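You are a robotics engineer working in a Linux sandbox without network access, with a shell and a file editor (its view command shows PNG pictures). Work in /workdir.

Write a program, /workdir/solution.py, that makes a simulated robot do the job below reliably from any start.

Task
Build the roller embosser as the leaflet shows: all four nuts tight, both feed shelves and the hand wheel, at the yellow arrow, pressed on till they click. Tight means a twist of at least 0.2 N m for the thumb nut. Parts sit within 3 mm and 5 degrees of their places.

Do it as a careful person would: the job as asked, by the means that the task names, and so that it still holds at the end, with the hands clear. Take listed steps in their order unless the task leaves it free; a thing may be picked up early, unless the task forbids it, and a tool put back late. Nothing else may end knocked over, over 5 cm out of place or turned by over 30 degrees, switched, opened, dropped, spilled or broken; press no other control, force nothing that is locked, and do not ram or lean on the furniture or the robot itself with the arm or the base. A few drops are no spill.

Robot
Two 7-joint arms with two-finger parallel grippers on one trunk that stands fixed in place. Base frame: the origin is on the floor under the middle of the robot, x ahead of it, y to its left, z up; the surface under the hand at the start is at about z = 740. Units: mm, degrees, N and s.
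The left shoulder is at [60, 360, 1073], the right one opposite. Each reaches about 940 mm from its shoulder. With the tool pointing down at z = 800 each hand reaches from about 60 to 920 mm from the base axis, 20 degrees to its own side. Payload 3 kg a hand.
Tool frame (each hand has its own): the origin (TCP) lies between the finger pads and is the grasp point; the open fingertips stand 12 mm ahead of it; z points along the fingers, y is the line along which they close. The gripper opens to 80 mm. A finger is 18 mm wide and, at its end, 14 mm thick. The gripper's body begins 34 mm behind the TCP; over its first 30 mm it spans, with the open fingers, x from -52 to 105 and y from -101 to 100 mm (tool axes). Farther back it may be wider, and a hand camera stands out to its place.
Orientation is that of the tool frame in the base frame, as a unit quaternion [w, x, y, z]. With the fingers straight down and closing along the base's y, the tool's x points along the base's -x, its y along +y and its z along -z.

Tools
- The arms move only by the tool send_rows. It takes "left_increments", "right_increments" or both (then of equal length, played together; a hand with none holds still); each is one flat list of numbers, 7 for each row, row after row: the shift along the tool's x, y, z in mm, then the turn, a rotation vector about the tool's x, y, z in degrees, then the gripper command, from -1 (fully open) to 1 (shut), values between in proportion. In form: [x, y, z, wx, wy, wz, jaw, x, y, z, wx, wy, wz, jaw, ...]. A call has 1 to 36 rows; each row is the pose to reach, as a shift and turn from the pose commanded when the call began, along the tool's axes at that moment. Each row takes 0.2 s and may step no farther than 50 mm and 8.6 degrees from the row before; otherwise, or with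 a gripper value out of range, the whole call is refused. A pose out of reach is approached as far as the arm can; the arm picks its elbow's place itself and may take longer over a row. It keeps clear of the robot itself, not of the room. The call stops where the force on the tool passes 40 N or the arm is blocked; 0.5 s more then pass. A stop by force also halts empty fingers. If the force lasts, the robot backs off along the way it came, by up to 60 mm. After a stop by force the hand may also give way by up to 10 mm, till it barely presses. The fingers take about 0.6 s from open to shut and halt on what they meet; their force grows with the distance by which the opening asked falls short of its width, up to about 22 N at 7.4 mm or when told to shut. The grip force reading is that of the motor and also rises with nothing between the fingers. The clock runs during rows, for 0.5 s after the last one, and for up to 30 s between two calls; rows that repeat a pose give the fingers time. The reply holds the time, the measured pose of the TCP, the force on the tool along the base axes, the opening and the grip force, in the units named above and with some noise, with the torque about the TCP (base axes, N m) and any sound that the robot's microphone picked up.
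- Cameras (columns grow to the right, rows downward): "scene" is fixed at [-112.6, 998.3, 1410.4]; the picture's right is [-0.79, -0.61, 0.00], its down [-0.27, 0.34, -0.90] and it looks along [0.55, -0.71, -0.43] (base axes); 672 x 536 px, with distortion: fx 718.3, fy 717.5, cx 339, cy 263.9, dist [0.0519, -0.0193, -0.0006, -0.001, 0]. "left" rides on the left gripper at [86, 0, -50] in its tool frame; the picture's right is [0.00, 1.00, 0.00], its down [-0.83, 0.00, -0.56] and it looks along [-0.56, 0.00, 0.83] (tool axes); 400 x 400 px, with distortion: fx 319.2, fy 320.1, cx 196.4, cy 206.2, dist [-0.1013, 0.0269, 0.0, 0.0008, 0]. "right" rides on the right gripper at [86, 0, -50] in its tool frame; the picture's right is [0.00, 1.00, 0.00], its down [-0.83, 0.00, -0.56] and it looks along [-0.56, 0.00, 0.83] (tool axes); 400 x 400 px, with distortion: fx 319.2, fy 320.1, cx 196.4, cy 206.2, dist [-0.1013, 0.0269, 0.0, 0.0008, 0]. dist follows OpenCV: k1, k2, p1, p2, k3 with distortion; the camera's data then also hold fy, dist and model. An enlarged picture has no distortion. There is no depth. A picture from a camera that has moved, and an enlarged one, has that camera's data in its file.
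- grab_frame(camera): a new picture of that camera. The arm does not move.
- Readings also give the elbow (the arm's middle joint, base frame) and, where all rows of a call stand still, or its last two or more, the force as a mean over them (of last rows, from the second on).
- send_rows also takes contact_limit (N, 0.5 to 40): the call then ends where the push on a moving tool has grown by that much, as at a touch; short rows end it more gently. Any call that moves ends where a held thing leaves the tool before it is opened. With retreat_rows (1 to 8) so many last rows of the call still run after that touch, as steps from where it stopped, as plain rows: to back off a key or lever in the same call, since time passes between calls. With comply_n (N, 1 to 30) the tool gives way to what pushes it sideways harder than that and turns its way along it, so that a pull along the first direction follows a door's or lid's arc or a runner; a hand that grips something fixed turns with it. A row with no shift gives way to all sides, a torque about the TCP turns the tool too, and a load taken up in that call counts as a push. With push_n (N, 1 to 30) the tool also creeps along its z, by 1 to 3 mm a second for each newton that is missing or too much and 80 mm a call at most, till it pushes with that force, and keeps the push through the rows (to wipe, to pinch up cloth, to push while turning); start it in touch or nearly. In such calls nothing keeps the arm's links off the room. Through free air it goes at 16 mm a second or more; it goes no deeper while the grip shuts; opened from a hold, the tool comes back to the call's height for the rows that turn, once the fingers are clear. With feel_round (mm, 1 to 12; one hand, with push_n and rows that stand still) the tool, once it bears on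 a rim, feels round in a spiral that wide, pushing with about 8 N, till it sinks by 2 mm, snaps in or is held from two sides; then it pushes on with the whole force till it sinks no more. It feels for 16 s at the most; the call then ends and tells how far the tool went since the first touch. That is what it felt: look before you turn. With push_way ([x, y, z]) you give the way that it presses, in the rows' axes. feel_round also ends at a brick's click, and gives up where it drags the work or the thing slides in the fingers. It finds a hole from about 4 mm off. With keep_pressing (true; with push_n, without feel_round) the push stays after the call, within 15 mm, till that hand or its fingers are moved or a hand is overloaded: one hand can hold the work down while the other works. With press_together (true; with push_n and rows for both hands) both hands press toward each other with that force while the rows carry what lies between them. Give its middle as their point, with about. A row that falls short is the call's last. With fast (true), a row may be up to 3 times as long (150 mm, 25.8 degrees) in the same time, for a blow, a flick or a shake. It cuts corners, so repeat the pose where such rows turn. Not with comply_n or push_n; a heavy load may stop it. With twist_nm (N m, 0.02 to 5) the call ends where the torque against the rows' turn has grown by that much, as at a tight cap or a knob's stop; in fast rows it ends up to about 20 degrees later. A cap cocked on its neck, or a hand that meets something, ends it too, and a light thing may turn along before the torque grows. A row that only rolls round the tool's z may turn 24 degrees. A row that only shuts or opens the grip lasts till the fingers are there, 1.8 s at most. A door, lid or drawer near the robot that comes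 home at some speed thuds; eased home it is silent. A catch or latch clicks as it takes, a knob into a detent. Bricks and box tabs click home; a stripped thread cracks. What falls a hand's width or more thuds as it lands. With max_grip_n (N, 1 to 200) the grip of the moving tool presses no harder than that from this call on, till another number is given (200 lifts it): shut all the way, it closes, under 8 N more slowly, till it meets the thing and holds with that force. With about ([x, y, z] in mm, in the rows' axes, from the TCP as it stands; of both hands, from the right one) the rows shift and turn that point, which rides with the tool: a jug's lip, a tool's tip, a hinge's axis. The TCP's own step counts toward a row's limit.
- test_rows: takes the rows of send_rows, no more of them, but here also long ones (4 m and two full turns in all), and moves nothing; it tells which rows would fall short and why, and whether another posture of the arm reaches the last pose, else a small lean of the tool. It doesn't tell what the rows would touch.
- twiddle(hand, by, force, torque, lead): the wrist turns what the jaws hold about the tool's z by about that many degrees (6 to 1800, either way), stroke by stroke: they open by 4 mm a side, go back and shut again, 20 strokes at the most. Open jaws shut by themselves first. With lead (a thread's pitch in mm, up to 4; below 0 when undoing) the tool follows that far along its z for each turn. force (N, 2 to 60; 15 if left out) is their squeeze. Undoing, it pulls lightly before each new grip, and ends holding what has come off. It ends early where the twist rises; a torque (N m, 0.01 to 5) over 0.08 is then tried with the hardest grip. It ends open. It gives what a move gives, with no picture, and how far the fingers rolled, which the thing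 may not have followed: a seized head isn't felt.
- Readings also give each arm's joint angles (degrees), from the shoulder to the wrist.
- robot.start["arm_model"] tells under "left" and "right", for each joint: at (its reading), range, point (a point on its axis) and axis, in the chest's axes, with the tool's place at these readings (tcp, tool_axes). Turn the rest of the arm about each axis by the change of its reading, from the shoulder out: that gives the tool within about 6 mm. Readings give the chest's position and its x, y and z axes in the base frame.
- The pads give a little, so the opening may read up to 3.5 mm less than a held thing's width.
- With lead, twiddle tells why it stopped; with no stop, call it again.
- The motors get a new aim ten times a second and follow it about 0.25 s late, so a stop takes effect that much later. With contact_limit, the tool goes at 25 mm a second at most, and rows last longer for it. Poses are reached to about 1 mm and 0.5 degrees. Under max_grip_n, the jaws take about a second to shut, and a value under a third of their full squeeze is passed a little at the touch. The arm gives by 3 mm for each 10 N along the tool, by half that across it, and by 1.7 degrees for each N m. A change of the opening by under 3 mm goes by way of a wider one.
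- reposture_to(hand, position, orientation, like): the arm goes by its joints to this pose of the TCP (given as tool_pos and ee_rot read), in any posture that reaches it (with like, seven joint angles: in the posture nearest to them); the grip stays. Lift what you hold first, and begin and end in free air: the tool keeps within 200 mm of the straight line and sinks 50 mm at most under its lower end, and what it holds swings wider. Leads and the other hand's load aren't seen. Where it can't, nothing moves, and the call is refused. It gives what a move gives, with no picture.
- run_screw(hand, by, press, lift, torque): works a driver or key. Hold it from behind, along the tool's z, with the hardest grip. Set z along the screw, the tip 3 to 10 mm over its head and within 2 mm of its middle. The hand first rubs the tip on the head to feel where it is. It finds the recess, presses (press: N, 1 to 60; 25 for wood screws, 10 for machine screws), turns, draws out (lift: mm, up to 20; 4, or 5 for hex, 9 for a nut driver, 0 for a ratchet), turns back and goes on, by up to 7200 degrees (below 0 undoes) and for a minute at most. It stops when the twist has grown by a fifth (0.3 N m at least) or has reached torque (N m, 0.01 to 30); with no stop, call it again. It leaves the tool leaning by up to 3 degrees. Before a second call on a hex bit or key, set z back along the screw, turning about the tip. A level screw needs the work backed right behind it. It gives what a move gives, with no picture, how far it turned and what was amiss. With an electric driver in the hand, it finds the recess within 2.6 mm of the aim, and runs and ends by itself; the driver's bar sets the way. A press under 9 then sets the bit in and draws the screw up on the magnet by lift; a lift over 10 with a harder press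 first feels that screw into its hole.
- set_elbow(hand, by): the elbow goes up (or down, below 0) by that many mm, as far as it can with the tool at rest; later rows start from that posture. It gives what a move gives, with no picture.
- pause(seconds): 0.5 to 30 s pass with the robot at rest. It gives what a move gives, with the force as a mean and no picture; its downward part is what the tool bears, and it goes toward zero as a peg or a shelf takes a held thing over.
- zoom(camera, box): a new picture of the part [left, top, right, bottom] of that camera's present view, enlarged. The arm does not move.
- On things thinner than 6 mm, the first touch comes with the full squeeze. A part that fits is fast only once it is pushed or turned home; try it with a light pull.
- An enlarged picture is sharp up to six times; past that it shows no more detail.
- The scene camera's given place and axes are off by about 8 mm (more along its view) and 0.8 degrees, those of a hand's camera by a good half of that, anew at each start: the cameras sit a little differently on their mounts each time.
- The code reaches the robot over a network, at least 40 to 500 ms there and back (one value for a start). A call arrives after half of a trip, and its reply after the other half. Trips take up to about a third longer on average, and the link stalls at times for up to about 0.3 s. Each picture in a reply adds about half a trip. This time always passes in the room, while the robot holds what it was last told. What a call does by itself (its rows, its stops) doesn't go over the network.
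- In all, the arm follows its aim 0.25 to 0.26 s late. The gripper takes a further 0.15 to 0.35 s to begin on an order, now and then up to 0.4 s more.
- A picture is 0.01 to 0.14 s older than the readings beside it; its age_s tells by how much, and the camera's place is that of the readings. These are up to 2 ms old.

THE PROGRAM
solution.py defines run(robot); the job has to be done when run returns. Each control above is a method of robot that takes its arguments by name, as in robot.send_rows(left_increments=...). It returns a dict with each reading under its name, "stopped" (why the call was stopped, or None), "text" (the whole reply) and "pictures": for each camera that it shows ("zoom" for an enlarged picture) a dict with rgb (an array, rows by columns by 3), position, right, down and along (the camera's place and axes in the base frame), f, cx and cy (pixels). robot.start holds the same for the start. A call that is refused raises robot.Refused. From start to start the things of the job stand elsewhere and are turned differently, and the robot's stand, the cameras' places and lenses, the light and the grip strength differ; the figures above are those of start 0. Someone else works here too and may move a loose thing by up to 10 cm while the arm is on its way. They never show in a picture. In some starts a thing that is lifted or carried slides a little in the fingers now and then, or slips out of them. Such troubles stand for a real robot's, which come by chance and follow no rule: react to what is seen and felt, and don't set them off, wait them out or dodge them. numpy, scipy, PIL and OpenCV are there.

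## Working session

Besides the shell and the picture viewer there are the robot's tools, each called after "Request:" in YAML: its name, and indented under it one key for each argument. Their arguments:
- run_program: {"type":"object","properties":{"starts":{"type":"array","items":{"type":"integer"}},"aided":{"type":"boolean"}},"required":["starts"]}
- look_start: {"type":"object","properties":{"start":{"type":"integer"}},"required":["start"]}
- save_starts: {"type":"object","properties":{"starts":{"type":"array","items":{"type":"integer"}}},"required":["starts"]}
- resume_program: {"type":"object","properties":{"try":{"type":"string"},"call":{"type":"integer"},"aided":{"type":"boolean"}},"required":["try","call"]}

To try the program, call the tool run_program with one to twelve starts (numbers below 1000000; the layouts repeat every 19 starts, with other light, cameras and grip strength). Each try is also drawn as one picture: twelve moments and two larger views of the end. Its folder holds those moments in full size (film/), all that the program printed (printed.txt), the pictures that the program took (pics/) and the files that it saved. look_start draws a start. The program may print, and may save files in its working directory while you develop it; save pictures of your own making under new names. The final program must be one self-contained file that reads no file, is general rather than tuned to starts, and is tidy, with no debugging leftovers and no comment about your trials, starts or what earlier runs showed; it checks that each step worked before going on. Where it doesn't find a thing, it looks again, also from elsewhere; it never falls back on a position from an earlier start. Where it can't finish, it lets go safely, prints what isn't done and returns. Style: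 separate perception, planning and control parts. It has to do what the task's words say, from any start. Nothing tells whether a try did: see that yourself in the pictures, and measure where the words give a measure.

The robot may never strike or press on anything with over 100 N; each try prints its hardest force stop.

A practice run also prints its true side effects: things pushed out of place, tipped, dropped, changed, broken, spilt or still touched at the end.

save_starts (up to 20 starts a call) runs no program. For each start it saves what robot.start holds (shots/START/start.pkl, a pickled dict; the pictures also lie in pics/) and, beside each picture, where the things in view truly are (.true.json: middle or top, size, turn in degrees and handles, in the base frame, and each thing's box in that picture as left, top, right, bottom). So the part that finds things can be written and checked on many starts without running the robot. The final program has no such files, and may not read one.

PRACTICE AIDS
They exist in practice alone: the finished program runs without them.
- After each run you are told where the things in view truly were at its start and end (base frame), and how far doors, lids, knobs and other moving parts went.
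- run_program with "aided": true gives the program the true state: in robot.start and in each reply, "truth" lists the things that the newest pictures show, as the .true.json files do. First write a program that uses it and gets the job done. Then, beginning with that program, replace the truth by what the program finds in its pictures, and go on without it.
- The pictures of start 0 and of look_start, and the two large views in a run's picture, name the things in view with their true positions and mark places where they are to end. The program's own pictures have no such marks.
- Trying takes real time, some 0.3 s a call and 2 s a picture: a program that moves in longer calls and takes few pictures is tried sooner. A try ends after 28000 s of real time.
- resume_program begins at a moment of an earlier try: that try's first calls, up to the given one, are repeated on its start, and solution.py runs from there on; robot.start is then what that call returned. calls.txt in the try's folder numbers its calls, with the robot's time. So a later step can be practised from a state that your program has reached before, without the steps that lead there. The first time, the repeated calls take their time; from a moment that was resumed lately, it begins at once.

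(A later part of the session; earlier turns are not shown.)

```bash
cd /workdir && cat src/e_planning.py
```

```text
from d_finding import *  # module

# ======================================================================
# Planning: reach, clearance, viewpoints, grasps and places to set down
# ======================================================================

DOWN = np.diag([-1.0, 1.0, -1.0])
SKYLINE = TABLE_Z + 125
STANDOFF = 45.0
POKE_GAP = 8.0
NUT_GRIP = 8.0


def facing(yaw, tilt=0.0):
    """The tool pointing down, turned by yaw, its camera lowered by tilt."""
    return turn(EZ, yaw) @ turn(EY, tilt) @ DOWN


def raised(T, rise):
    return shifted(T, rise * EZ)


def backed(tool, distance):
    return shifted(tool, -distance * tool[:3, 2])


class Reach:
    """The measures of one arm, for judging tool poses and for the ways between them."""

    UPPER_ARM, FOREARM, WRIST_OFFSET, WRIST_TO_TCP = 326.6, 392.8, 88.0, 207.0
    FOLDED = 212.0

    def __init__(self, sign):
        self.sign, self.shoulder = sign, np.array([60.0, 360.0 * sign, 1073.0])

    def posture(self, tools):
        """With the elbow up: shoulder-to-wrist distance, and the wrist's twist, bend and roll."""
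        x, z = tools[..., :3, 0], tools[..., :3, 2]
        flange = tools[..., :3, 3] - self.WRIST_TO_TCP * z - self.shoulder
        radial = unit(flange * (1, 1, 0))
        out = unit(radial - z * dot(radial, z)[..., None])
        for _ in range(3):
            wrist = flange - self.WRIST_OFFSET * out
            span = np.linalg.norm(wrist, axis=-1)
            spread = (self.FOREARM ** 2 + span ** 2 - self.UPPER_ARM ** 2) / (2 * self.FOREARM * span)
            slope = (np.arcsin(wrist[..., 2] / span) - np.arccos(spread.clip(-1, 1)) - 0.21)[..., None]
            forearm = unit(wrist * (1, 1, 0)) * np.cos(slope) + EZ * np.sin(slope)
            out = unit(forearm - z * dot(forearm, z)[..., None])
            out = out * np.where(dot(out, radial) < 0, -1, 1)[..., None]
        twist = angle(np.cross(out, z), np.cross(EZ, radial))
        bend = np.degrees(np.arctan2(dot(forearm, out), dot(forearm, z)))
        roll = self.sign * np.degrees(np.arctan2(dot(np.cross(out, x), z), -dot(out, x)))
        return span, twist, bend, (roll + 225) % 360 - 225

    def strain(self, tools):
        """How awkward tool poses are for the arm; infinite where it can't take them."""
        span, twist, bend, roll = self.posture(tools)
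        cost = (np.maximum(span - 640, 0) / 35) ** 2 + (np.maximum(320 - span, 0) / 45) ** 2
        cost = cost + (np.maximum(self.FOLDED + 25 - span, 0) / 6) ** 2
        cost = cost + (twist / 60) ** 2 + (np.maximum(25 - bend, 0) / 25) ** 2
        cost = cost + (np.abs(roll + 45) / 130) ** 4 + (np.maximum(np.abs(roll + 45) - 135, 0) / 12) ** 2
        from_other_shoulder = np.linalg.norm(tools[..., :2, 3] - self.shoulder[:2] * (1, -1), axis=-1)
        cost = cost + (np.maximum(290 - from_other_shoulder, 0) / 20) ** 2
        possible = (span < 712) & (span > 170) & (bend > -22) & (np.abs(roll + 45) < 157)
        return np.where(possible & (self.sign * tools[..., 1, 3] > -380), cost, np.inf)

    def chart(self, tool, roll=None):
        """Position, lean and yaw of a pose; the yaw is counted the way the wrist can turn."""
        lean = swing(-EZ, tool[:3, 2])
        yaw = heading(-lean.T @ tool[:3, 0])
        near = heading(tool[:3, 3] - self.shoulder) + self.sign * (self.posture(tool)[3] if roll is None else roll)
        return np.r_[tool[:3, 3], rotvec(lean), near + wrapped(yaw - near)]

    def steps(self, poses, stride, degrees=8.2, roll=None):
        """The way through a list of poses in steps of limited size. It begins
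        at the first of them, where the wrist's roll may be known."""
        way, a = [], self.chart(poses[0], roll)
        for goal in map(self.chart, poses[1:]):
            d = goal - a
            if abs(wrapped(d[6])) < 40 and np.linalg.norm(d[:2]) < 80:
                d[6] = wrapped(d[6])
            n = int(np.ceil(max(np.linalg.norm(d[:3]) / stride, (np.linalg.norm(d[3:6]) + abs(d[6])) / degrees, 1e-3)))
            for v in a + np.outer(np.arange(1, n + 1) / n, d):
                way.append(pose(v[:3], Rotation.from_rotvec(v[3:6], degrees=True).as_matrix() @ facing(v[6])))
            a = a + d
        return way


def clearance(shape, place, things, widest_margin=np.inf):
    """Room to spare between a shape and the table and things; below zero it comes too near."""
    points = apply(place, shape.cloud)
    room = points[:, 2].min() - TABLE_Z - 1.2
    low, high = points.min(0) - 25, points.max(0) + 25
    for thing in things:
        theirs = apply(thing.place, thing.shape.cloud)
        if (theirs.min(0) < high).all() and (theirs.max(0) > low).all():
            near = min(thing.shape.distance(apply(inverse(thing.place), points)),
                       shape.distance(apply(inverse(place), theirs)))
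            room = min(room, near - min(thing.margin, widest_margin))
    return room


def hand_clear(tools, opening, things):
    return all(clearance(hand_shape(round(opening)), tool, things) > 0 for tool in tools)


def lowest(shape, places):
    """The height of a shape's lowest corner, for one pose or many."""
    corners = np.vstack([s.corners for s in shape.solids])
    return (places[..., 2, :3] @ corners.T).min(-1) + places[..., 2, 3]


def aloft(tool, load=None):
    """The pose lifted, if need be, till the hand and its load pass over the machine."""
    bottom = lowest(hand_shape(80), tool)
    if load is not None:
        bottom = min(bottom, lowest(SHAPES[load[0]], tool @ load[1]))
    return raised(tool, max(0.0, SKYLINE + 14 - bottom))


def route(reach, start, goal, things, load=None):
    """Poses that lead up from the start and across to above the goal, or None.
    A load is the kind of a held part and its pose in the tool frame."""
    a, b = aloft(start, load), aloft(goal, load)
    middle = reach.steps([a, b], 20)
    middle = middle[len(middle) // 2]
    tall = [t for t in things if t.top() > SKYLINE + 4]
    least = min(reach.FOLDED + 8, reach.posture(a)[0], reach.posture(b)[0]) - 8
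    for detour in (None, (0, 0, 50), (-90, 0, 30), (90, 0, 30), (-180, 0, 60), (170, 0, 60)):
        way = [a, b] if detour is None else [a, aloft(shifted(middle, detour), load), b]
        samples = reach.steps(way, 30, 15)[:-1]
        bodies = [(hand_shape(80), T) for T in samples] + [(SHAPES[load[0]], T @ load[1]) for T in samples if load]
        if all(lowest(s, T) > SKYLINE + 4 and clearance(s, T, tall, widest_margin=8) > 0 for s, T in bodies):
            if all(least < reach.posture(T)[0] < 716 for T in samples):
                return way
    return None


def viewpoint(target, distance, yaw, tilt):
    R = facing(yaw, tilt)
    return pose(target - R @ (MOUNT[:3, 3] + distance * MOUNT[:3, 2]), R)


def viewpoints(reach, target, distance, tilt, yaw, things):
    """Tool poses from which the camera sees a target freely, as (cost, pose), the best first."""
    if yaw is None:
        yaw = heading(target - reach.shoulder) - 20 * reach.sign
    options = []
    for more, turned, lean in itertools.product((0, 40, 90), range(-180, 180, 20), (0, -15, 12, -30)):
        tool = viewpoint(target, distance + more, yaw + turned, tilt + lean)
        options.append((float(reach.strain(tool)) + more / 40 + abs(turned) / 50 + abs(lean) / 12, tool))
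    blinds = [s for s in solids_of(t for t in things if np.linalg.norm(t.middle - target) > 15)
              if s.distance(target) > 5 and s.radius > 20]
    for cost, tool in sorted((o for o in options if o[0] < np.inf), key=lambda o: o[0]):
        eye = (tool @ MOUNT)[:3, 3]
        if lowest(hand_shape(80), tool) > SKYLINE + 8 and hand_clear([tool], 80, things):
            if not any(s.hides(eye, target[None], skin=-4)[0] for s in blinds):
                yield cost, tool


def spread_views(reach, target, distance, tilt, yaw, things):
    """Viewpoints of a target whose lines of sight differ well from each other."""
    lines = []
    for _, tool in viewpoints(reach, target, distance, tilt, yaw, things):
        line = (tool @ MOUNT)[:3, 2]
        if all(angle(line, other) > 32 for other in lines):
            lines.append(line)
            yield tool


# Ways to grip: the part's axis that the fingers close along, the width there, the points
# gripped, and how far short of them the TCP stays. Parts are fitted with the first grip.
def along(axis, places, centre=ORIGIN):
    return [centre + np.asarray(axis) * p for p in places]


GRIPS = {
    "black": [(EX, 20, along(EY, (0, 14, -14), 6 * EZ), (4,)), (EY, 74, [ORIGIN], (5, 9, 13)),
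              (EZ, 36, along(EY, (15, -15)), (5,)), (EX, 20, along(EY, (29, -29), 10 * EZ), (5,))],
    "white": [(EX, 20, along(EY, (0, 14, -14), 3 * EZ), (4,)), (EY, 74, [ORIGIN], (5, 9, 13)),
              (EZ, 30, along(EY, (15, -15)), (5,)), (EX, 20, along(EY, (29, -29), 7 * EZ), (5,))],
    "red": [(EX, 20, along(EY, (0, 14, -14)), (8.3, 10.5)), (EY, 74, [ORIGIN], (8.3, 10.5, 13)),
            (EZ, 12, [ORIGIN], (5, 9)), (EX, 20, along(EY, (29, -29)), (8.3, 10.5))],
    "grey": [(EY, 30, along(EX, (0, 15, -15, 40, -40)), (1, 5))],
    "pink": [(EY, 30, along(EX, (0, 15, -15, 40, -40)), (1, 5))],
    "shelf": [(EX, 6, along(EY, (15, -15, 0), np.array((46, 0, 27))), (8,)),
              (EX, 6, [(46, 8, 0), (46, -8, 0), (46, 0, -20), (46, 8, -20), (46, -8, -20)], (0, 5)),
              (EZ, 3, along(EY, (12, -12), 19.4 * EZ), (0,)), (EY, 50, along(EX, (0, 30), 19.4 * EZ), (5,))],
    "bridge": [(EY, 14, along(EX, (0, 18, -18), 14 * EZ), (6,)), (EZ, 8, along(EY, (22, -22)), (0,)),
               (EY, 74, [ORIGIN], (7,))],
    "nut": [(EY, 25.5, [2 * EZ], (5, 8, 12)), (EZ, 16, [ORIGIN], (4, 11)),
            *((turn(EX, askew) @ EY, 29, [ORIGIN], (6, 12)) for askew in (22, -22, 55, -55))],
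    "wheel": [(EY, 54, [ORIGIN], (0, 6, 9)), (EX, 18, [ORIGIN], (8,))],
}
# How far the tool may lean from the vertical when a part is fitted, and how far it had best.
FITTING_LEANS = {"black": (21, 0), "white": (21, 0), "red": (21, 0), "grey": (26, 0), "pink": (26, 0),
                 "shelf": (11, 0), "bridge": (16, 0), "nut": (26, 0), "wheel": (46, 25)}
# How high over its seat a part is lined up, and from how high it may slide home by itself.
HOVER = {"black": 118, "white": 82, "red": 52, "grey": 36, "pink": 36, "shelf": 42, "bridge": 40, "nut": 30}
SLIDE = {"black": 84, "white": 48, "red": 18, "bridge": 6}


class Grasps:
    """All the ways to hold one kind of part, as tool poses in the part's frame."""

    def __init__(self, kind):
        self.kind = kind
        rows = []
        for n, (axis, width, points, shorts) in enumerate(GRIPS[kind]):
            for (i, point), (j, short) in itertools.product(enumerate(points), enumerate(shorts)):
                for z, y in itertools.product(ring(ORIGIN, axis, 1, 72), (axis, -axis)):
                    tool = pose(point - short * z, np.column_stack([np.cross(y, z), y, z]))
                    end_in_view = kind not in ("grey", "pink") or point @ tool[:3, 0] > -1
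                    cost = 0.8 * n + 0.4 * min(i, 3) + 0.6 * j + (width > 70)
                    rows.append((tool, width, n == 0 and end_in_view, cost))
        self.tools, self.widths, self.usual, self.costs = map(np.array, zip(*rows))
        axis = EX if kind == "wheel" else EZ
        turns = {"pink": [0], "nut": range(0, 360, 15), "wheel": range(0, 360, 15)}.get(kind, [0, 180])
        self.symmetries = np.array([pose(R=turn(axis, a)) for a in turns])

    def leans(self, places):
        """How far the tool leans from the vertical, for each pose of the part and each grasp."""
        return np.degrees(np.arccos((-places[:, 2, :3] @ self.tools[:, :3, 2].T).clip(-1, 1)))

    @functools.cache
    def possible(self, n):
        """Whether the fingers, just short of shut, and the hand keep off the rest of the part."""
        hand, part = hand_shape(round(self.widths[n] + 4)), SHAPES[self.kind]
        return min(hand.distance(apply(inverse(self.tools[n]), part.cloud)),
                   part.distance(apply(self.tools[n], hand.cloud))) > 0.4


GRASPS = {kind: Grasps(kind) for kind in KIT}


class Transfer:
    """One arm takes a thing, whose pose counts as start, and brings it to the pose end."""

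    def __init__(self, reach, thing, start, end, grasp, width, opening):
        self.reach, self.thing, self.start, self.end = reach, thing, start, end
        self.grasp, self.width, self.opening = grasp, width, opening

    @property
    def load(self):
        return self.thing.kind, inverse(self.grasp)

    def way(self, tool, things):
        """All the poses that the tool passes from its present one on, or None."""
        take, leave = self.start @ self.grasp, self.end @ self.grasp
        before = backed(take, STANDOFF)
        there = route(self.reach, tool, before, things)
        onward = route(self.reach, take, leave, [t for t in things if t is not self.thing], self.load)
        return there and onward and [*there, before, take, *onward, leave]

    def resembles(self, other):
        a, b = self.start @ self.grasp, other.start @ other.grasp
        return self.reach is other.reach and np.linalg.norm(a[:3, 3] - b[:3, 3]) < 10 and gap(a, b)[1] < 14

    def holds(self, width):
        """Whether shut fingers that are this far apart have the thing between them."""
        least = 12 if self.thing.kind == "nut" and self.width > 26 else self.width - 4.5
        return max(least, 0.8) < width < self.width + 2.5


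def lean_of(tools):
    return angle(tools[..., :3, 2], -EZ)


def opening_for(take, width, things, thing):
    """The widest opening with which the hand gets to a grasp and up again, or None."""
    way = [backed(take, d) for d in (0, 15, 30, STANDOFF)]
    way += [raised(T, rise) for T in (take, way[-1]) for rise in (20, 50, 90)]
    for opening in dict.fromkeys(min(80, width + more) for more in (18, 12, 8)):
        if hand_clear(way, opening, things) and clearance(hand_shape(round(opening)), take, [thing]) > -1.5:
            return opening
    return None


def effort(reach, tools):
    """The strain of tool poses and of those above them; infinite where the hand would meet the table."""
    high = tools.copy()
    high[:, 2, 3] = np.maximum(high[:, 2, 3], SKYLINE + 45)
    strain = np.maximum(reach.strain(tools), reach.strain(high))
    return np.where(lowest(hand_shape(40), tools) > TABLE_Z + 1.2, strain, np.inf)


def cheapest(reach, places, grasp, costs):
    """Those of a part's poses in which an arm holds it most easily by a grasp, as (cost, index)."""
    live = np.flatnonzero(np.isfinite(costs))
    totals = costs[live] + effort(reach, places[live] @ grasp)
    return [(totals[k], live[k]) for k in np.argsort(totals)[:12] if totals[k] < np.inf]


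def transfers(thing, ends, end_costs, reaches, things, fitting):
    """Ways to bring a thing to one of the poses in ends, the easiest first, and few that are much alike."""
    kind, grasps = thing.kind, GRASPS[thing.kind]
    starts = thing.place @ grasps.symmetries
    most, best = FITTING_LEANS[kind] if fitting else (56, 0)
    take_leans, leave_leans = grasps.leans(starts), grasps.leans(ends)
    take_costs = np.where(take_leans < 56, grasps.costs + (take_leans / 22) ** 2, np.inf)
    leave_costs = np.where((leave_leans < most) & (grasps.usual | (not fitting)),
                           end_costs[:, None] + ((leave_leans - best) / (8 if fitting else 22)) ** 2, np.inf)

    @functools.cache
    def opening(n, i):
        return opening_for(starts[i] @ grasps.tools[n], grasps.widths[n], things, Thing(kind, starts[i]))

    @functools.cache
    def can_leave(n, j):
        tool = raised(ends[j] @ grasps.tools[n], SLIDE.get(kind, 0) * fitting)
        way = [raised(tool, rise) for rise in (0, 15, 40, 80)]
        way += [backed(tool, d) for d in (15, STANDOFF)] if kind != "wheel" or not fitting else []
        return hand_clear(way, min(80, grasps.widths[n] + 9), things)

    # A grasp waits in the queue at its lowest possible cost till its poses are worth working out.
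    bounds = take_costs.min(0) + leave_costs.min(0)
    queue = sorted((bounds[n], n, arm, ()) for n in np.flatnonzero(bounds < np.inf) for arm in range(len(reaches)))
    given = []
    while queue and opening.cache_info().misses + can_leave.cache_info().misses < 2500:
        _, n, arm, pair = heapq.heappop(queue)
        reach, grasp = reaches[arm], grasps.tools[n]
        if pair:
            i, j = pair
            if opening(n, i):
                plan = Transfer(reach, thing, starts[i], ends[j], grasp, grasps.widths[n], opening(n, i))
                if sum(map(plan.resembles, given)) < 3 and can_leave(n, j):
                    given.append(plan)
                    yield plan
        elif (firsts := cheapest(reach, starts, grasp, take_costs[:, n])) and grasps.possible(n):
            for (a, i), (b, j) in itertools.product(firsts, cheapest(reach, ends, grasp, leave_costs[:, n])):
                heapq.heappush(queue, (a + b, n, arm, (i, j)))


def fittings(scene, thing, reaches):
    """Ways to bring a thing straight to one of its free seats."""
    yaws = range(0, 360, 30) if thing.kind == "nut" else [0]
    ends = np.array([scene.base @ seat @ pose(R=turn(EZ, a)) for seat in scene.free_seats(thing.kind) for a in yaws])
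    return transfers(thing, ends, np.zeros(len(ends)), reaches, scene.things(without=thing), fitting=True)


def free_spots(scene, thing, radius):
    """Level places on the table or a board with room around them, as (cost, point)."""
    others = scene.things(without=thing)
    grid = np.mgrid[300:800:15, -450:480:15, TABLE_Z + 4:TABLE_Z + 5].reshape(3, -1).T.astype(float)
    grid = grid[scene.inset(grid) > radius + 15]
    room = np.full(len(grid), 130.0)
    for other in others + scene.cradles:
        local = np.abs(apply(inverse(other.place), grid))
        if other.kind == "board":
            outside = (local[:, :2] - (155, 125)).max(1)
            room[np.abs(outside) < radius + 8] = 0
            grid[outside < 0, 2] = TABLE_Z + BOARD_THICKNESS + 4
        else:
            cloud = apply(other.place, other.shape.cloud)
            apart = np.linalg.norm(grid[:, None, :2] - cloud[::4, :2], axis=2).min(1)
            apart[other.shape.solids[0].distance(apply(inverse(other.place), grid)) < 0] = 0
            room = np.minimum(room, apart - radius - 0.4 * min(cloud[:, 2].max() - TABLE_Z, 100))
    spots = []
    while len(spots) < 8 and room.max() > 8:
        i = room.argmax()
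        spots.append((40 / (room[i] + 10), grid[i] - 4 * EZ))
        room[np.linalg.norm(grid - grid[i], axis=1) < 70] = 0
    return spots


def resting_poses(scene, thing, up):
    """Poses, and their costs, in which a thing can be set down with one axis of its own upward."""
    shape, level = thing.shape, swing(up, EZ)
    radius = np.linalg.norm((shape.cloud @ level.T)[:, :2], axis=1).max()
    ends, costs = [], []
    for (cost, spot), yaw in itertools.product(free_spots(scene, thing, radius), range(0, 360, 30)):
        for axis, askew in [(EX, 0)] + list(itertools.product((EX, EY), (7, -7, 14, -14))):
            end = pose(spot, turn(EZ, yaw) @ turn(axis, askew) @ level)
            ends.append(raised(end, spot[2] - lowest(shape, end)))
            costs.append(cost + abs(askew) / 4)
    return np.array(ends).reshape(-1, 4, 4), np.array(costs)


def stagings(scene, thing, reaches, righting=True):
    """Ways to set a thing down elsewhere: the usual way up if that can be done, else
    a quarter turn nearer to that, else as it lies but with more room around it."""
    usual = RESTS[thing.kind][0][0]
    steady = [up for up, _ in RESTS[thing.kind] if np.abs(up).max() == 1]
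    steady += [-up for up in steady if abs(up[2]) == 0 and thing.kind not in ("nut", "wheel")]
    present = min(steady, key=lambda up: angle(up, thing.place[2, :3]))
    ups = [present]
    if righting:
        nearer = [up for up in steady if 1 < angle(up, usual) < angle(thing.place[2, :3], usual) - 45]
        ups = [usual] + nearer[:2] + ([present] if angle(present, usual) > 1 else [])
    for up in ups:
        ends, costs = resting_poses(scene, thing, up)
        if len(ends):
            costs += np.linalg.norm(ends[:, :2, 3] - scene.base[:2, 3], axis=1) / 400
            yield from itertools.islice(transfers(thing, ends, costs, reaches, scene.things(without=thing), False), 18)


def inward_step(scene, plan, tool):
    """Poses that bring a part, just picked up near the table's front edge, to a free spot farther in."""
    if scene.inset(tool[:3, 3] - 70 * EX) > 0:
        return []
    things, first, (kind, held) = scene.things() + scene.cradles, raised(tool, 8), plan.load
    for distance, yaw in itertools.product((80, 50), (0, 30, -30, 55, -55)):
        last = shifted(first, turn(EZ, yaw) @ EX * distance)
        samples = plan.reach.steps([first, last, aloft(last, plan.load)], 15)
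        if all(clearance(SHAPES[kind], T @ held, things) > 3 for T in samples) and hand_clear(samples, plan.width, things):
            if route(plan.reach, last, plan.end @ plan.grasp, scene.things(), plan.load):
                return [first, last]
    return []


def refuge(scene, plan):
    """Where to leave a held part that can't be fitted: where it came from, if it stood
    firmly there, else the handiest free spot."""
    if plan.start[2, 2] > 0.98 and not scene.lies_on_machine(plan.thing):
        return plan.start
    ends, costs = resting_poses(scene, plan.thing, RESTS[plan.thing.kind][0][0])
    options = cheapest(plan.reach, ends, plan.grasp, costs + (lean_of(ends @ plan.grasp) / 22) ** 2)
    free = (ends[j] for _, j in options if hand_clear([ends[j] @ plan.grasp], plan.opening, scene.things()))
    return next(free, plan.start)


def blockers(scene, thing, reaches):
    """The neighbours whose removal may let the fingers get at a thing, the surest first."""
    def helps(gone):
        rest = copy.copy(scene)
        rest.loose = [t for t in scene.loose if t not in gone]
        return next(itertools.chain(fittings(rest, thing, reaches), stagings(rest, thing, reaches)), None) is not None

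    near = scene.neighbours(thing, 140)
    if helps(near):
        yield from (other for other in near if helps([other]))
        yield from near


def slides(scene, thing, reaches):
    """Level shifts that take a thing over free table to where hand and arm have more room, the best first."""
    if scene.lies_on_machine(thing) or thing.bottom() > TABLE_Z + BOARD_THICKNESS + 5:
        return []
    others = scene.things(without=thing)
    tall = np.vstack([apply(t.place, t.shape.cloud) for t in others])
    tall = tall[tall[:, 2] > TABLE_Z + 25] - thing.middle

    def headroom(shift):
        from_shoulders = [np.linalg.norm((thing.middle + shift - reach.shoulder)[:2]) for reach in reaches]
        return min(np.linalg.norm((tall - shift)[:, :2], axis=1).min(), min(from_shoulders) - 200, 75)

    def leeway(shift):
        return clearance(thing.shape, shifted(thing.place, shift + 4 * EZ), others + scene.cradles, widest_margin=0)

    shifts = np.vstack([ring(ORIGIN, EZ, length, 24, heading(scene.base[:3, 0])) for length in (45, 65, 90)])
    shifts = [s for s in shifts if headroom(s) > headroom(ORIGIN) + 6 and scene.inset(thing.middle + s) > 20]
    shifts = [s for s in shifts if min(map(leeway, np.linspace(s / 8, s, 6))) > min(leeway(ORIGIN), 0) - 1.5]
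    return sorted(shifts, key=lambda s: np.linalg.norm(s) / 8 - headroom(s))


def shoves(scene, thing, reaches, shift):
    """Poses of the open hand in which one fingertip stands just behind a thing, to push it by a shift."""
    way, things, others = unit(shift), scene.things(), scene.things(without=thing)
    side, spots = np.cross(EZ, way), apply(thing.place, thing.shape.cloud) - thing.middle
    fingertips = [hand_shape(80).solids[n].corners for n in (0, 3)]
    shares, tilts, tools = (0, 0.35, -0.35, 0.7, -0.7), (0, -15, 15, -30, 27, -48), []
    for share, tilt, yaw, fingertip in itertools.product(shares, tilts, range(0, 360, 90), fingertips):
        R = facing(heading(way) + yaw, tilt)
        tip, aside = fingertip @ R.T, share * np.abs(spots @ side).max()
        rear = (spots @ way)[np.abs(spots @ side - aside) < 14].min()
        across = way * (rear - POKE_GAP - (tip @ way).max()) + side * (aside - tip.mean(0) @ side)
        tools.append(pose((*(thing.middle + across)[:2], max(thing.bottom(), TABLE_Z) + 3 - tip[:, 2].min()), R))

    def usable(tool):
        end = shifted(tool, shift + POKE_GAP * way)
        onward = [between(tool, end, share) for share in (0.25, 0.5, 0.75)] + [raised(end, rise) for rise in (0, 30, 70)]
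        return hand_clear([raised(tool, rise) for rise in (0, 20, 50, 90)], 80, things) and hand_clear(onward, 80, others)

    return easiest(reaches, tools, usable)


def release_height(kind, seated, opening, things):
    """How far above its seated pose the tool has to let go of a part, lest the hand meet the machine."""
    most = SLIDE.get(kind, 0)
    return next((rise for rise in range(0, most, 2) if hand_clear([raised(seated, rise - 3)], opening, things)), most)


def easiest(reaches, tools, usable):
    """Pairs of an arm and one of the tool poses that it can take, the easiest first."""
    options = [(float(max(reach.strain(T), reach.strain(aloft(T)))) + n / 200, reach, T)
               for reach in reaches for n, T in enumerate(tools)]
    for cost, reach, tool in sorted(options, key=lambda o: o[0]):
        if cost < np.inf and usable(tool):
            yield reach, tool


def nut_grips(reaches, place, things):
    tools = [pose(place[:3, 3] + NUT_GRIP * EZ, facing(yaw)) for yaw in range(0, 360, 20)]
    return easiest(reaches, tools, lambda tool: hand_clear([tool], 40, things))


def roller_grips(reaches, place, things):
    tools = [pose(apply(place, (x, 0, 3)), facing(heading(place[:3, 0]) + yaw, tilt))
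             for tilt, x, yaw in itertools.product((0, -15, 15), (0, 20, -20), (0, 180))]
    return easiest(reaches, tools, lambda tool: hand_clear([raised(tool, rise) for rise in (0, 25, 50)], 42, things))


def pokes(reaches, point, way, things):
    """Tool poses in which the shut fingertips stand just short of a point, to press it along a direction."""
    tip = box((-9.5, 9.5), (-14, 14), (11, 12)).corners
    tools = []
    for lean, yaw in [(0, a) for a in range(0, 360, 10)] if way[2] < -0.5 else itertools.product((25, 35), (0, 180)):
        R = turn(np.cross(way, EZ), lean) @ facing(heading(way) + yaw) if lean else facing(yaw)
        depth = tip @ R.T @ way
        tools.append(pose(point - POKE_GAP * way - R @ tip[depth > depth.max() - 0.3].mean(0), R))

    def usable(tool):
        ahead = POKE_GAP + 2 if way[2] < -0.5 else 3
        return hand_clear([tool, shifted(tool, ahead * way), raised(tool, 25), raised(tool, 50)], 0, things)

    return easiest(reaches, tools, usable)
```

```bash
cd /workdir && sed -n 1,340p src/g_job.py
```

```text
from f_control import *  # module

# ======================================================================
# The job
# ======================================================================

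NAMES = {"black": "black foot block", "grey": "grey roller", "white": "white bearing block",
         "pink": "pink roller", "shelf": "feed shelf", "red": "red pressure block",
         "bridge": "bridge plate", "nut": "thumb nut", "wheel": "hand wheel"}
TABLE = ((230, -560), (950, 560))
SURVEY = {"left": [(400, 380), (640, 400), (800, 270), (720, 60), (420, 110)],
          "right": [(400, -430), (420, -170), (640, -170), (800, -200), (680, -440)]}
ATTEMPTS = 12
# Closer than this over its seat, a part is on its posts or in its notches or slots.
ENGAGED = {"black": 99, "white": 63, "red": 33, "grey": 3, "pink": 3, "shelf": 5.5, "bridge": 21, "nut": 12}
# On their way down, these blocks pass close by the end of a roller, and can come to rest on its rim.
ROLLER_BESIDE = {"white": "grey", "red": "pink"}
THREAD_LENGTH, THREAD_PITCH = 8.2, 1.25
SEATING_TORQUE = 0.12
# The twist that a tight nut has to withstand, attempt by attempt; weak fingers can't exert the first.
PROOF_TORQUES = (0.3, 0.3, 0.27, 0.25, 0.23)
WEAK_GRIP = 32.0
CARRYING_STRIDE = 24


class Hands:
    """Both arms, of which one works at a time while the other is parked."""

    def __init__(self, robot, scene):
        self.arms = [Arm(robot, "left"), Arm(robot, "right")]
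        self.reaches = [arm.reach for arm in self.arms]
        self.scene = scene

    @property
    def clicks(self):
        return sum(arm.clicks for arm in self.arms)

    def of(self, reach):
        return self.arms[self.reaches.index(reach)]

    def use(self, arm):
        for other in self.arms:
            if other is not arm:
                other.park()
        return arm

    def park(self):
        for arm in self.arms:
            arm.park()

    def way(self, arm, goal, load=None):
        way = route(arm.reach, arm.aim, goal, self.scene.things(), load)
        if way is None:
            raise Setback("there is no free way")
        return way

    def passable(self, arm, goal, descend=False):
        """A way for the empty hand to above a goal, from its rest posture if need be; or None."""
        while True:
            way = route(arm.reach, arm.aim, goal, self.scene.things())
            if way is not None and arm.can_follow(way + [goal] * descend):
                return way
            if arm.parked:
                return None
            arm.park()

    def come_down(self, options, opening):
        """Brings a hand down to the first of the options (pairs of reach and pose) that it can get to."""
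        for reach, tool in itertools.islice(options, 10):
            arm = self.of(reach)
            if (way := self.passable(arm, tool, descend=True)) is not None:
                arm.opening = float(opening)
                arm.arrive(*way)
                arm.arrive(tool, stride=8, contact_limit=8)
                return arm
        raise Setback("the fingers can't get there")

    def handiest(self, target, distance):
        """The arm that sees a point most easily."""
        def trouble(arm):
            options = viewpoints(arm.reach, target, distance, 0, None, self.scene.things())
            return next(options, (np.inf,))[0] + 0.5 * arm.parked - arm.reach.sign * target[1] / 200

        return self.use(min(self.arms, key=trouble))

    def views(self, arm, target, distance, count=1, tilt=0, yaw=None, size=None):
        """Pictures of a point from different sides, as many of them as can be had."""
        pictures = []
        for tool in spread_views(arm.reach, target, distance, tilt, yaw, self.scene.things()):
            way = self.passable(arm, tool)
            if way is not None:
                arm.opening = 80.0
                arm.arrive(*way, within=8)
                pictures.append(arm.look(target, size))
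            if len(pictures) == count:
                break
        return pictures


class Lookout:
    """Keeps the scene up to date by looking."""

    def __init__(self, hands, scene):
        self.hands, self.scene = hands, scene
        self.surveys = 0
        self.mistakes = []
        self.base_in_doubt = False

    def survey(self):
        """Pictures of the whole table, each time from somewhat other places."""
        turned, shift = (0, 50, -50)[self.surveys % 3], (0, 60, -40, 110)[self.surveys % 4]
        self.surveys += 1
        pictures = []
        for arm in self.hands.arms:
            self.hands.use(arm)
            for x, y in SURVEY[arm.side]:
                target = np.array([x, y + shift * arm.reach.sign, TABLE_Z])
                pictures += self.hands.views(arm, target, 430, tilt=20, yaw=turned)
        return pictures

    def get_bearings(self):
        """Finds the base, calibrates the cameras on it, and finds everything else."""
        for _ in range(3):
            pictures = self.survey()
            for arm in self.hands.arms:
                arm.camera.balance([p for p in pictures if p.camera is arm.camera])
            if self.calibrate_on_base(pictures):
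                break
        else:
            raise Unfinished("the base was not found")
        self.scene.furniture = find({"leaflet": 1, "board": 2}, pictures, *TABLE, self.scene.things())
        self.take_stock(pictures)
        self.scene.mark_table()

    def calibrate_on_base(self, pictures):
        sightings = sight_base(pictures, (300, -350), (750, 300))
        if not sightings:
            return False
        far, near, middle = [], [], levelled(sightings[0][1])[:3, 3]
        for arm in self.hands.arms[::-1]:
            self.hands.use(arm)
            far += self.hands.views(arm, middle + 40 * EZ, 300, count=4, tilt=5)
            near += self.hands.views(arm, middle + 70 * EZ, 170, count=3)
        sightings = sight_base(far, middle - 45, middle + 45)
        if len({p.camera for p, _ in sightings}) < 2:
            return False
        base = calibrate(sightings, levelled(sightings[0][1]))[0]
        fits = [(p, *fit(SHAPES["base"], base, [p], stiffness(2, 0.5))) for p in far + near]
        sightings = [(p, T) for p, T, score in fits if score > 0.5]
        if any(sum(p.camera is arm.camera for p, _ in sightings) < 3 for arm in self.hands.arms):
            return False
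        base, score = calibrate(sightings, levelled(base))
        self.scene.base = base if score > 0.5 else None
        return score > 0.5

    def check_base(self):
        """Makes sure of where the base stands if that is in doubt, and searches for it if it has been shifted."""
        if not self.base_in_doubt:
            return
        above = self.scene.base[:3, 3] + (POST_TOP + 5) * EZ
        arm = self.hands.handiest(above, 170)
        for distance in (170, 300):
            pictures = self.hands.views(arm, above, distance, count=2, tilt=15)
            if pictures and (self.scene.track_base(pictures) or self.scene.locate_base(pictures)):
                self.base_in_doubt = False
                return self.hands.park()
        raise Setback("the base doesn't show where it was")

    def take_stock(self, pictures):
        self.scene.loose = []
        self.scene.loose = find(self.scene.wanted(), pictures, *TABLE, self.scene.things(),
                                mistakes=self.mistakes)

    def seek(self, kind, point):
        """Looks round a point for a part that was last seen or lost there."""
        point = np.array([*point[:2], TABLE_Z])
        pictures = self.hands.views(self.hands.handiest(point, 380), point, 380, count=3, tilt=12)
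        near_machine = np.linalg.norm(point - self.scene.base[:3, 3]) < 220
        found = find({kind: 1}, pictures, point - 190, point + 190, self.scene.things(),
                     100 if near_machine else 40, self.mistakes)
        self.scene.loose += found
        return found

    def choose(self, kind):
        """The loose part of a kind that lies on the machine, or else promises least trouble."""
        def rank(thing):
            trouble = thing.troubles + angle(thing.place[:3, 2], EZ) / 60 - thing.score
            return not self.scene.lies_on_machine(thing), trouble

        for _ in range(3):
            known = [t for t in self.scene.loose if t.kind == kind]
            if known:
                return min(known, key=rank)
            self.take_stock(self.survey())
        raise Unfinished(f"no further {NAMES[kind]} was found")

    def inspect(self, thing):
        """Finds from close by how a loose part lies. Gives the pictures."""
        scene, middle = self.scene, thing.middle
        arm = self.hands.handiest(middle, 230)
        yaw = heading(middle - arm.reach.shoulder) + arm.reach.sign * (-20, -20, 25, -75)[thing.troubles % 4]
        pictures = self.hands.views(arm, middle, 230, count=2, yaw=yaw, size=125 if thing.kind == "nut" else None)
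        scene.loose.remove(thing)
        found = find_again(thing, pictures, scene.things())
        unmoved = found is not None and thing.score > CLEAR and gap(found.place, thing.place)[0] < 4
        if found is None or found.score < (PLAUSIBLE if unmoved else CONVINCING):
            self.mistakes += [thing] * (thing.score < CONVINCING)
            self.seek(thing.kind, middle)
            raise Setback("it is not where it was seen")
        thing.put(found.place, found.score)
        scene.loose.append(thing)
        scene.refresh(pictures, thing)
        return pictures

    def fitted_part(self, arm, kind, seat):
        """Looks at a seat, from more sides if need be. Gives the part as found on or above it, or None."""
        scene, target = self.scene, apply(self.scene.base, seat[:3, 3])
        pictures = [] if arm.parked else [arm.look()]
        for more in (0, 2) if pictures else (3,):
            pictures += self.hands.views(arm, target, 190, count=more) if more else []
            if not scene.track_base(pictures, [Thing(kind, scene.base @ seat)]) and more:
                scene.locate_base(pictures)
            part = part_at_seat(scene, kind, seat, pictures)
            if part.score > CONVINCING + 0.05 and is_seated(part, scene.base @ seat):
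                break
        return part if part.score > CONVINCING - 0.07 else None


class Builder:
    """Takes the steps of the leaflet in their order."""

    def __init__(self, robot):
        self.robot = robot
        self.scene = Scene()
        self.hands = Hands(robot, self.scene)
        self.lookout = Lookout(self.hands, self.scene)
        self.tried = []
        self.seats_tried = set()
        self.earlier_clicks = 0
        self.tight_nuts = 0

    def build(self):
        self.hands.park()
        self.persist("finding the kit", self.lookout.get_bearings)
        for kind, count in KIT.items():
            for _ in range(count):
                self.persist(NAMES[kind], self.fit_next, kind)
                print(f"{NAMES[kind]}: fitted")
            for seat in SEATS[kind] if kind == "nut" else ():
                self.persist(NAMES[kind], self.tighten, pose(seat), iter(PROOF_TORQUES))
                self.tight_nuts += 1
        self.hands.park()

    def persist(self, what, step, *arguments):
        for _ in range(ATTEMPTS):
            try:
                return step(*arguments)
            except (Setback, self.robot.Refused) as setback:
                print(f"{what}: {setback}")
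                if any(arm.loaded for arm in self.hands.arms):
                    raise Unfinished(f"{what}: it could not be put down") from setback
                self.hands.park()
        raise Unfinished(f"{what}: it did not work in {ATTEMPTS} attempts")

    def fit_next(self, kind):
        self.hands.park()
        self.lookout.check_base()
        for seat in self.scene.free_seats(kind):
            if self.scene.misses(kind) and tuple(seat[:3, 3].round()) in self.seats_tried:
                arm = self.hands.handiest(apply(self.scene.base, seat[:3, 3]), 190)
                part = self.lookout.fitted_part(arm, kind, seat)
                if part is not None and part.score > CONVINCING:
                    return self.finish(arm, kind, seat)
        for stray in [t for t in self.scene.loose if t.kind != kind and self.scene.lies_on_machine(t)]:
            self.clear_away(stray)
        thing = self.lookout.choose(kind)
        for _ in range(4):
            self.hands.park()
            thing.troubles += 1
            pictures = self.lookout.inspect(thing)
            plan = self.workable(fittings(self.scene, thing, self.hands.reaches))
            if plan is not None:
                return self.fit(plan, pictures)
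            plan = self.staging(thing)
            if plan is not None:
                print(f"{NAMES[kind]}: setting it down elsewhere for a better grip")
                self.set_aside(plan, pictures)
            elif self.tried or not any(map(self.clear_away, blockers(self.scene, thing, self.hands.reaches))):
                self.tried.clear()
                self.shove(thing)
        raise Setback("no grip for fitting it was found")

    def workable(self, plans):
        """The first of the plans that has not been tried before and that its arm can follow."""
        fresh = (plan for plan in plans if not any(map(plan.resembles, self.tried)))
        for plan in itertools.islice(fresh, 54):
            arm = self.hands.use(self.hands.of(plan.reach))
            way = plan.way(arm.aim, self.scene.things())
            if way is not None and arm.can_follow(way):
                return plan
        return None

    def staging(self, thing):
        """A plan for setting a part down elsewhere; only if need be does it pass close by the leaflet."""
        scenes = (self.scene, self.scene.cramped())
        return self.workable(plan for scene in scenes for plan in stagings(scene, thing, self.hands.reaches))

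    def clear_away(self, thing):
        """Moves a loose part that is in the way. Tells whether that could be done."""
        if next(stagings(self.scene, thing, self.hands.reaches), None) is None:
            return False
        pictures = self.lookout.inspect(thing)
        plan = self.staging(thing)
        if plan is not None:
            print(f"{NAMES[thing.kind]}: moving it out of the way")
            self.set_aside(plan, pictures)
        return plan is not None

    def shove(self, thing):
        """Pushes a part that the fingers can't get round out into the open."""
        self.hands.park()
        scene = self.scene.cramped()
        for shift in slides(scene, thing, self.hands.reaches):
            options = list(itertools.islice(shoves(scene, thing, self.hands.reaches, shift), 4))
            if options:
                break
        else:
            raise Setback("the fingers can't get at it")
        print(f"{NAMES[thing.kind]}: pushing it out into the open")
        self.lookout.base_in_doubt = True
        arm = self.hands.come_down(options, 80)
        way, behind = unit(shift), arm.tool[:3, 3]
        arm.push(way, POKE_GAP + np.linalg.norm(shift), 5, stride=4)
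        thing.put(shifted(thing.place, max(0, (arm.tool[:3, 3] - behind) @ way - POKE_GAP) * way), thing.score)
        arm.go(shifted(arm.aim, -3 * way))
        arm.arrive(aloft(arm.aim), within=3)
        self.lookout.check_base()

    # ---- Taking and setting down ----
```

```bash
cd /workdir && sed -n 340,700p src/g_job.py
```

```text
    def take(self, plan, pictures):
        """Grips and lifts a part. Gives the arm that holds it."""
        arm, thing = self.hands.of(plan.reach), plan.thing
        before = backed(plan.start @ plan.grasp, STANDOFF)
        self.tried.append(plan)
        arm.opening = plan.opening
        arm.move(*self.hands.way(arm, before))
        arm.arrive(before, stride=15, contact_limit=10)
        place = confirmed(thing, pictures, arm.look(), self.scene.things(without=thing))
        if place is None:
            self.scene.loose.remove(thing)
            arm.go(raised(aloft(arm.aim), 30))
            self.lookout.seek(thing.kind, thing.middle)
            raise Setback("it has been moved")
        plan.start = place @ inverse(thing.place) @ plan.start
        take = plan.start @ plan.grasp
        arm.move(backed(take, STANDOFF))
        touched = arm.go(take, stride=10, rest=1, contact_limit=6)
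        if gap(arm.tool, take)[0] > 4:
            arm.go(backed(take, STANDOFF))
            raise Setback("the fingers didn't get down to it")
        too_deep = apply(inverse(take), arm.tool[:3, 3])[2]
        if touched or too_deep > 1:
            arm.go(backed(arm.aim, max(too_deep, 1.0)))
        arm.grip(0)
        if not plan.holds(arm.width):
            arm.grip(plan.opening)
            arm.go(backed(take, STANDOFF))
            raise Setback("the fingers didn't get hold of it")
        plan.grasp = plan.grasp @ pose(apply(inverse(take), arm.tool[:3, 3]) * (1, 0, 1))
        if self.scene.lies_on_machine(thing):
            self.lookout.base_in_doubt = True
            stuck = all(arm.go(aloft(arm.aim, plan.load), stride=3, contact_limit=9, comply_n=2) for _ in range(3))
        else:
            stuck = arm.push(EZ, 12, 14, stride=4)
        if stuck:
            arm.grip(plan.opening)
            raise Setback("it is stuck")
        self.scene.loose.remove(thing)
        return arm

    def set_down(self, arm, plan, place):
        """Lowers the held part to a pose till it touches, and lets go."""
        tool = place @ plan.grasp
        arm.move(*self.hands.way(arm, tool, plan.load), stride=CARRYING_STRIDE)
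        arm.arrive(raised(tool, 34), within=3, stride=15, contact_limit=10)
        if not arm.push(-EZ, 46, 3, stride=3):
            raise Setback("there is nothing under it")
        arm.grip(min(80, plan.width + 9))
        plan.thing.put(place, plan.thing.score)
        self.scene.loose.append(plan.thing)
        arm.go(backed(arm.aim, STANDOFF))

    @contextlib.contextmanager
    def carrying(self, arm, plan):
        """Carries a part off, away from the table's edge at first. Whatever goes wrong
        meanwhile, the part is put down safely, or looked for if it fell."""
        try:
            try:
                if way := inward_step(self.scene, plan, arm.aim):
                    arm.go(*way, stride=5, contact_limit=5)
                yield
            except (Setback, self.robot.Refused):
                if arm.loaded:
                    self.put_back(arm, plan)
                raise
        except Dropped:
            where, self.lookout.base_in_doubt = arm.tool[:3, 3], True
            arm.park()
            self.lookout.seek(plan.thing.kind, where)
            raise

    def put_back(self, arm, plan):
        for place in (refuge(self.scene, plan), plan.start):
            try:
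                return self.set_down(arm, plan, place)
            except Dropped:
                raise
            except (Setback, self.robot.Refused):
                arm.park()

    def set_aside(self, plan, pictures):
        arm = self.take(plan, pictures)
        with self.carrying(arm, plan):
            self.set_down(arm, plan, plan.end)

    # ---- Fitting ----

    def fit(self, plan, pictures):
        kind, scene = plan.thing.kind, self.scene
        seat = inverse(scene.base) @ plan.end
        arm = self.take(plan, pictures)
        self.earlier_clicks, self.lookout.base_in_doubt = self.hands.clicks, True
        self.seats_tried.add(tuple(seat[:3, 3].round()))
        with self.carrying(arm, plan):
            if kind == "wheel":
                self.slide_on_wheel(arm, plan, seat)
            else:
                self.insert(arm, plan, seat)
        if kind == "nut":
            with contextlib.suppress(Setback, self.robot.Refused):
                self.run_down(arm, seat, THREAD_LENGTH)
        arm.grip(min(80, plan.width + 10))
        arm.arrive(aloft(raised(arm.aim, 20)), within=3)
        self.finish(arm, kind, seat)

    @property
    def clicked(self):
        return self.hands.clicks > self.earlier_clicks

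    def finish(self, arm, kind, seat):
        """Presses home what has to click, and counts a part as fitted if it
        shows in its place. For now a nut only has to be on its thread."""
        scene = self.scene
        if kind == "shelf":
            self.press_shelf(arm, seat)
        elif kind == "wheel" and not self.clicked:
            self.press_wheel(seat)
        part = self.lookout.fitted_part(arm, kind, seat)
        if part is not None and kind in ROLLER_BESIDE and 4 < part.middle[2] - TABLE_Z - seat[2, 3] < 14:
            print(f"{NAMES[kind]}: it rests on the roller, which is moved aside")
            with contextlib.suppress(Setback):
                arm = self.recentre(ROLLER_BESIDE[kind], part)
            part = self.lookout.fitted_part(self.hands.use(arm), kind, seat)
        if part is None:
            self.lookout.seek(kind, apply(scene.base, seat[:3, 3]))
            raise Setback("it doesn't show in its place")
        if not is_seated(part, scene.base @ seat, 3.0 * (self.clicked or kind == "nut"), THREAD_LENGTH * (kind == "nut")):
            scene.loose.append(part)
            raise Setback("it doesn't sit in its place")
        if kind in ("shelf", "wheel") and not self.clicked:
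            print(f"{NAMES[kind]}: it is pressed home, but no click was heard")
        scene.fitted.append((kind, inverse(scene.base) @ part.place))
        self.lookout.base_in_doubt = False
        self.tried.clear()

    def line_up(self, arm, plan, place, margin):
        """Brings the held part to a pose in the base's frame, by what the camera shows of both.
        Gives the part's pose in the tool frame."""
        kind, held = plan.load
        goal = self.scene.base @ place @ inverse(held)
        arm.move(*self.hands.way(arm, goal, (kind, held)), stride=CARRYING_STRIDE)
        arm.arrive(goal, stride=5, contact_limit=8)
        for _ in range(3):
            picture = arm.look()
            seen, score = held_pose(kind, arm.tool @ held, arm.tool, picture, margin)
            if score > CONVINCING:
                held = inverse(arm.tool) @ seen
            if not self.scene.track_base([picture], [Thing(kind, arm.tool @ held)], PLAUSIBLE):
                raise Setback("the base doesn't show where it was")
            goal = self.scene.base @ place @ inverse(held)
            distance, degrees = gap(arm.tool, goal)
            if gap(held, plan.load[1])[1] > 25 or not hand_clear([goal], plan.width, self.scene.things()):
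                raise Setback("it has slid too far in the fingers")
            arm.arrive(goal)
            if distance < 3 and degrees < 2.5:
                break
        return held

    def insert(self, arm, plan, seat):
        """Lowers the held part onto its posts, or into its notches or slots, as far as the hand can go.
        One picture tells little about how a shelf or a nut is held, so at first it is trusted less."""
        kind, scene = plan.thing.kind, self.scene
        for margin in (0.27 if kind in ("shelf", "nut") else 0.08, 0.08, 0.4):
            held = self.line_up(arm, plan, raised(seat, HOVER[kind]), margin)
            seated, above = scene.base @ seat @ inverse(held), arm.aim
            rise = release_height(kind, seated, plan.width + 10, scene.things())
            height, weight = seated[2, 3] + (THREAD_LENGTH - 2 if kind == "nut" else rise - 1), arm.force[2]
            self.lower(arm, height, weight)
            if arm.tool[2, 3] - seated[2, 3] > ENGAGED[kind]:
                arm.feel(-EZ, 8, 4)
                self.lower(arm, height, weight)
            if arm.tool[2, 3] - seated[2, 3] < ENGAGED[kind]:
                for radius in (1.5, 2.5):
                    if kind in SLIDE and arm.tool[2, 3] - height > 3.5:
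                        arm.feel(-EZ, 5, radius)
                        self.lower(arm, height, weight)
                if kind in ROLLER_BESIDE:
                    arm.push(np.sign(seat[0, 3]) * scene.base[:3, 0], 3, 2, stride=0.5)
                elif kind in ROLLER_BESIDE.values():
                    self.centre(arm)
                return
            arm.go(raised(arm.aim, above[2, 3] - arm.aim[2, 3]), stride=5)
        raise Setback("it doesn't go on")

    @staticmethod
    def lower(arm, height, weight):
        """Goes down gently, giving way sideways, till the tool is at a height or gets no further."""
        stalls = 0
        for _ in range(8):
            before = arm.tool[2, 3]
            if before - height < 0.8 or stalls == 2:
                break
            limit = max(10 - (arm.force[2] - weight), 3)
            arm.push(-EZ, min(before - height, 60), limit, stride=3, comply_n=2)
            stalls = stalls + 1 if before - arm.tool[2, 3] < 0.7 else 0

    def centre(self, arm):
        """Feels for both ends of a held roller's play between the blocks, and brings it midway."""
        arm.go(raised(arm.aim, 1.5))
        ends = []
        for sign in (1, -1):
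            arm.push(sign * self.scene.base[:3, 0], 7, 4, stride=0.5)
            ends.append(arm.tool)
        arm.arrive(between(*ends, 0.5), within=0.7)

    def recentre(self, kind, block):
        """Centres a fitted roller anew, so that a block drops off its rim. Gives the arm that did it."""
        self.hands.park()
        things = [t for t in self.scene.things() if t.kind != kind] + [block]
        arm = self.hands.come_down(roller_grips(self.hands.reaches, self.scene.base @ pose(SEATS[kind][0]), things), 42)
        try:
            arm.grip(0)
            self.centre(arm)
        finally:
            arm.grip(42)
        arm.arrive(aloft(arm.aim), within=3)
        return arm

    def run_down(self, arm, seat, rise):
        """Screws a nut down from so far over its seat till it bears, and
        brings the hand back onto the post's axis after each turn."""
        middle = apply(self.scene.base, seat[:3, 3]) + NUT_GRIP * EZ
        for turns in range(int(rise / THREAD_PITCH) + 5):
            if turns or lean_of(arm.tool) > 2:
                if arm.opening == 0:
                    arm.grip(40)
                left = max(0.0, rise - THREAD_PITCH * turns)
                arm.arrive(pose(middle + left * EZ, facing(arm.reach.chart(arm.tool)[6])))
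            if arm.twiddle(360, SEATING_TORQUE):
                return
        raise Setback("it doesn't come down on its seat")

    @staticmethod
    def straddle(arm, tool, back):
        """Turns the open hand back from a pose over a nut, and centres it there anew,
        for a stroke that is off centre drags the machine along. Gives the centred pose."""
        turned = pose(R=turn(EZ, -back))
        arm.arrive(tool @ turned)
        tool = shifted(tool, nut_shift(pose(tool[:3, 3] - NUT_GRIP * EZ), arm.look()))
        arm.arrive(tool @ turned, within=1.0)
        return tool

    def wring(self, arm, tool, proof):
        """Turns a nut that bears till the fingers slip round its corners, and makes sure that it then
        withstands a twist over the one asked for. Weak fingers twist harder in quick strokes."""
        arm.grip(42)
        tool = self.straddle(arm, tool, 50)
        arm.twist(100, 5)
        for step in (20, 20) if arm.strength < WEAK_GRIP else (5,):
            tool = self.straddle(arm, tool, 50)
            arm.twist(100, step)
        self.straddle(arm, tool, 10)
        if not arm.twist(60, 3, twist_nm=proof):
            raise Setback("it isn't tight yet")

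    def tighten(self, seat, proofs):
        """Takes hold of a nut on its post once more, now that all are on, and turns it till it is tight."""
        scene, lookout = self.scene, self.lookout
        self.hands.park()
        lookout.check_base()
        n = min(range(len(scene.fitted)), key=lambda i: gap(scene.fitted[i][1], seat)[0])
        rise = max(0.0, scene.fitted[n][1][2, 3] - seat[2, 3] - 1)
        lookout.base_in_doubt = True
        arm = self.hands.come_down(nut_grips(self.hands.reaches, scene.base @ raised(seat, rise), scene.things()), 42)
        tool = raised(arm.aim, -rise)
        self.run_down(arm, seat, rise)
        self.wring(arm, tool, next(proofs, PROOF_TORQUES[-1]))
        arm.arrive(aloft(raised(arm.aim, 20)), within=3)
        nut = lookout.fitted_part(arm, "nut", seat)
        if nut is not None:
            scene.fitted[n] = "nut", inverse(scene.base) @ nut.place
        if nut is None or not is_seated(nut, scene.base @ seat, 3.0):
            raise Setback("it doesn't show right down on its post")
        lookout.base_in_doubt = False

    def approach(self, arm, point, way):
        """Brings shut fingertips to just short of a point that they are to press along a direction."""
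        return self.hands.come_down(pokes([arm.reach], point, way, self.scene.things()), 0)

    def press_shelf(self, arm, seat):
        for x, force in ((0, 10), (24, 15), (-24, 15), (0, 24)):
            top = apply(self.scene.base, seat[:3, 3] + (x, 4 * np.sign(seat[1, 3]), 20.9))
            self.approach(arm, top, -EZ).push(-EZ, POKE_GAP + 8, force, stride=1.5)
            arm.settle()
            beside_slots = apply(arm.tool, FINGERTIP)[2] - top[2] > ENGAGED["shelf"]
            arm.arrive(aloft(arm.aim), within=3)
            if self.clicked or beside_slots:
                break
        arm.grip(80)

    def slide_on_wheel(self, arm, plan, seat):
        inward = -self.scene.base[:3, 0]
        held = self.line_up(arm, plan, shifted(seat, (24, 0, 40)), 0.08)
        home = self.scene.base @ seat @ inverse(held)
        arm.arrive(shifted(home, -24 * inward), stride=10)
        arm.push(inward, 30, 5, stride=1.5)
        if (home[:3, 3] - arm.tool[:3, 3]) @ inward > 11:
            arm.feel(inward, 8, 4)
        if (home[:3, 3] - arm.tool[:3, 3]) @ inward > 11:
            arm.go(shifted(home, -24 * inward), stride=5)
            raise Setback("it doesn't go on its stub")
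        if not self.clicked:
            arm.push(inward, 12, max(11 + arm.force @ inward, 2), stride=1.0)
            arm.settle()

    def press_wheel(self, seat):
        """Presses the wheel home while the other hand backs the machine at its far end."""
        self.hands.park()
        base, inward = self.scene.base, -self.scene.base[:3, 0]
        pressing, backing = self.hands.arms[::1 if inward[1] < 0 else -1]
        self.approach(backing, apply(base, (-90, 0, 66)), -inward).push(-inward, POKE_GAP + 5, 2, stride=1.0)
        self.approach(pressing, apply(base, seat[:3, 3] + (14, 0, 0)), inward)
        pressing.push(inward, POKE_GAP + 18, 8, stride=1.0)
        for _ in range(5):
            if not self.clicked:
                pressing.push(inward, 8, 5, stride=1.0)
                pressing.settle()
        for arm, way in ((pressing, -inward), (backing, inward)):
            arm.go(shifted(arm.aim, 22 * way), stride=4)
        self.hands.park()

    def let_go(self):
        for arm in self.hands.arms:
            with contextlib.suppress(Setback, self.robot.Refused):
                if arm.loaded:
                    arm.push(-EZ, arm.tool[2, 3] - TABLE_Z, 4, stride=5)
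                    arm.grip(min(80, arm.width + 12))
                arm.park()


def run(robot):
    builder = Builder(robot)
    try:
        builder.build()
        print("The embosser is built.")
    except Exception as reason:
        builder.let_go()
        missing = ", ".join(f"{n} x {NAMES[kind]}" for kind, n in builder.scene.wanted().items())
        print(f"Not finished: {reason}. Still to fit: {missing or 'nothing'}. "
              f"Nuts known to be tight: {builder.tight_nuts} of {KIT['nut']}.")
```

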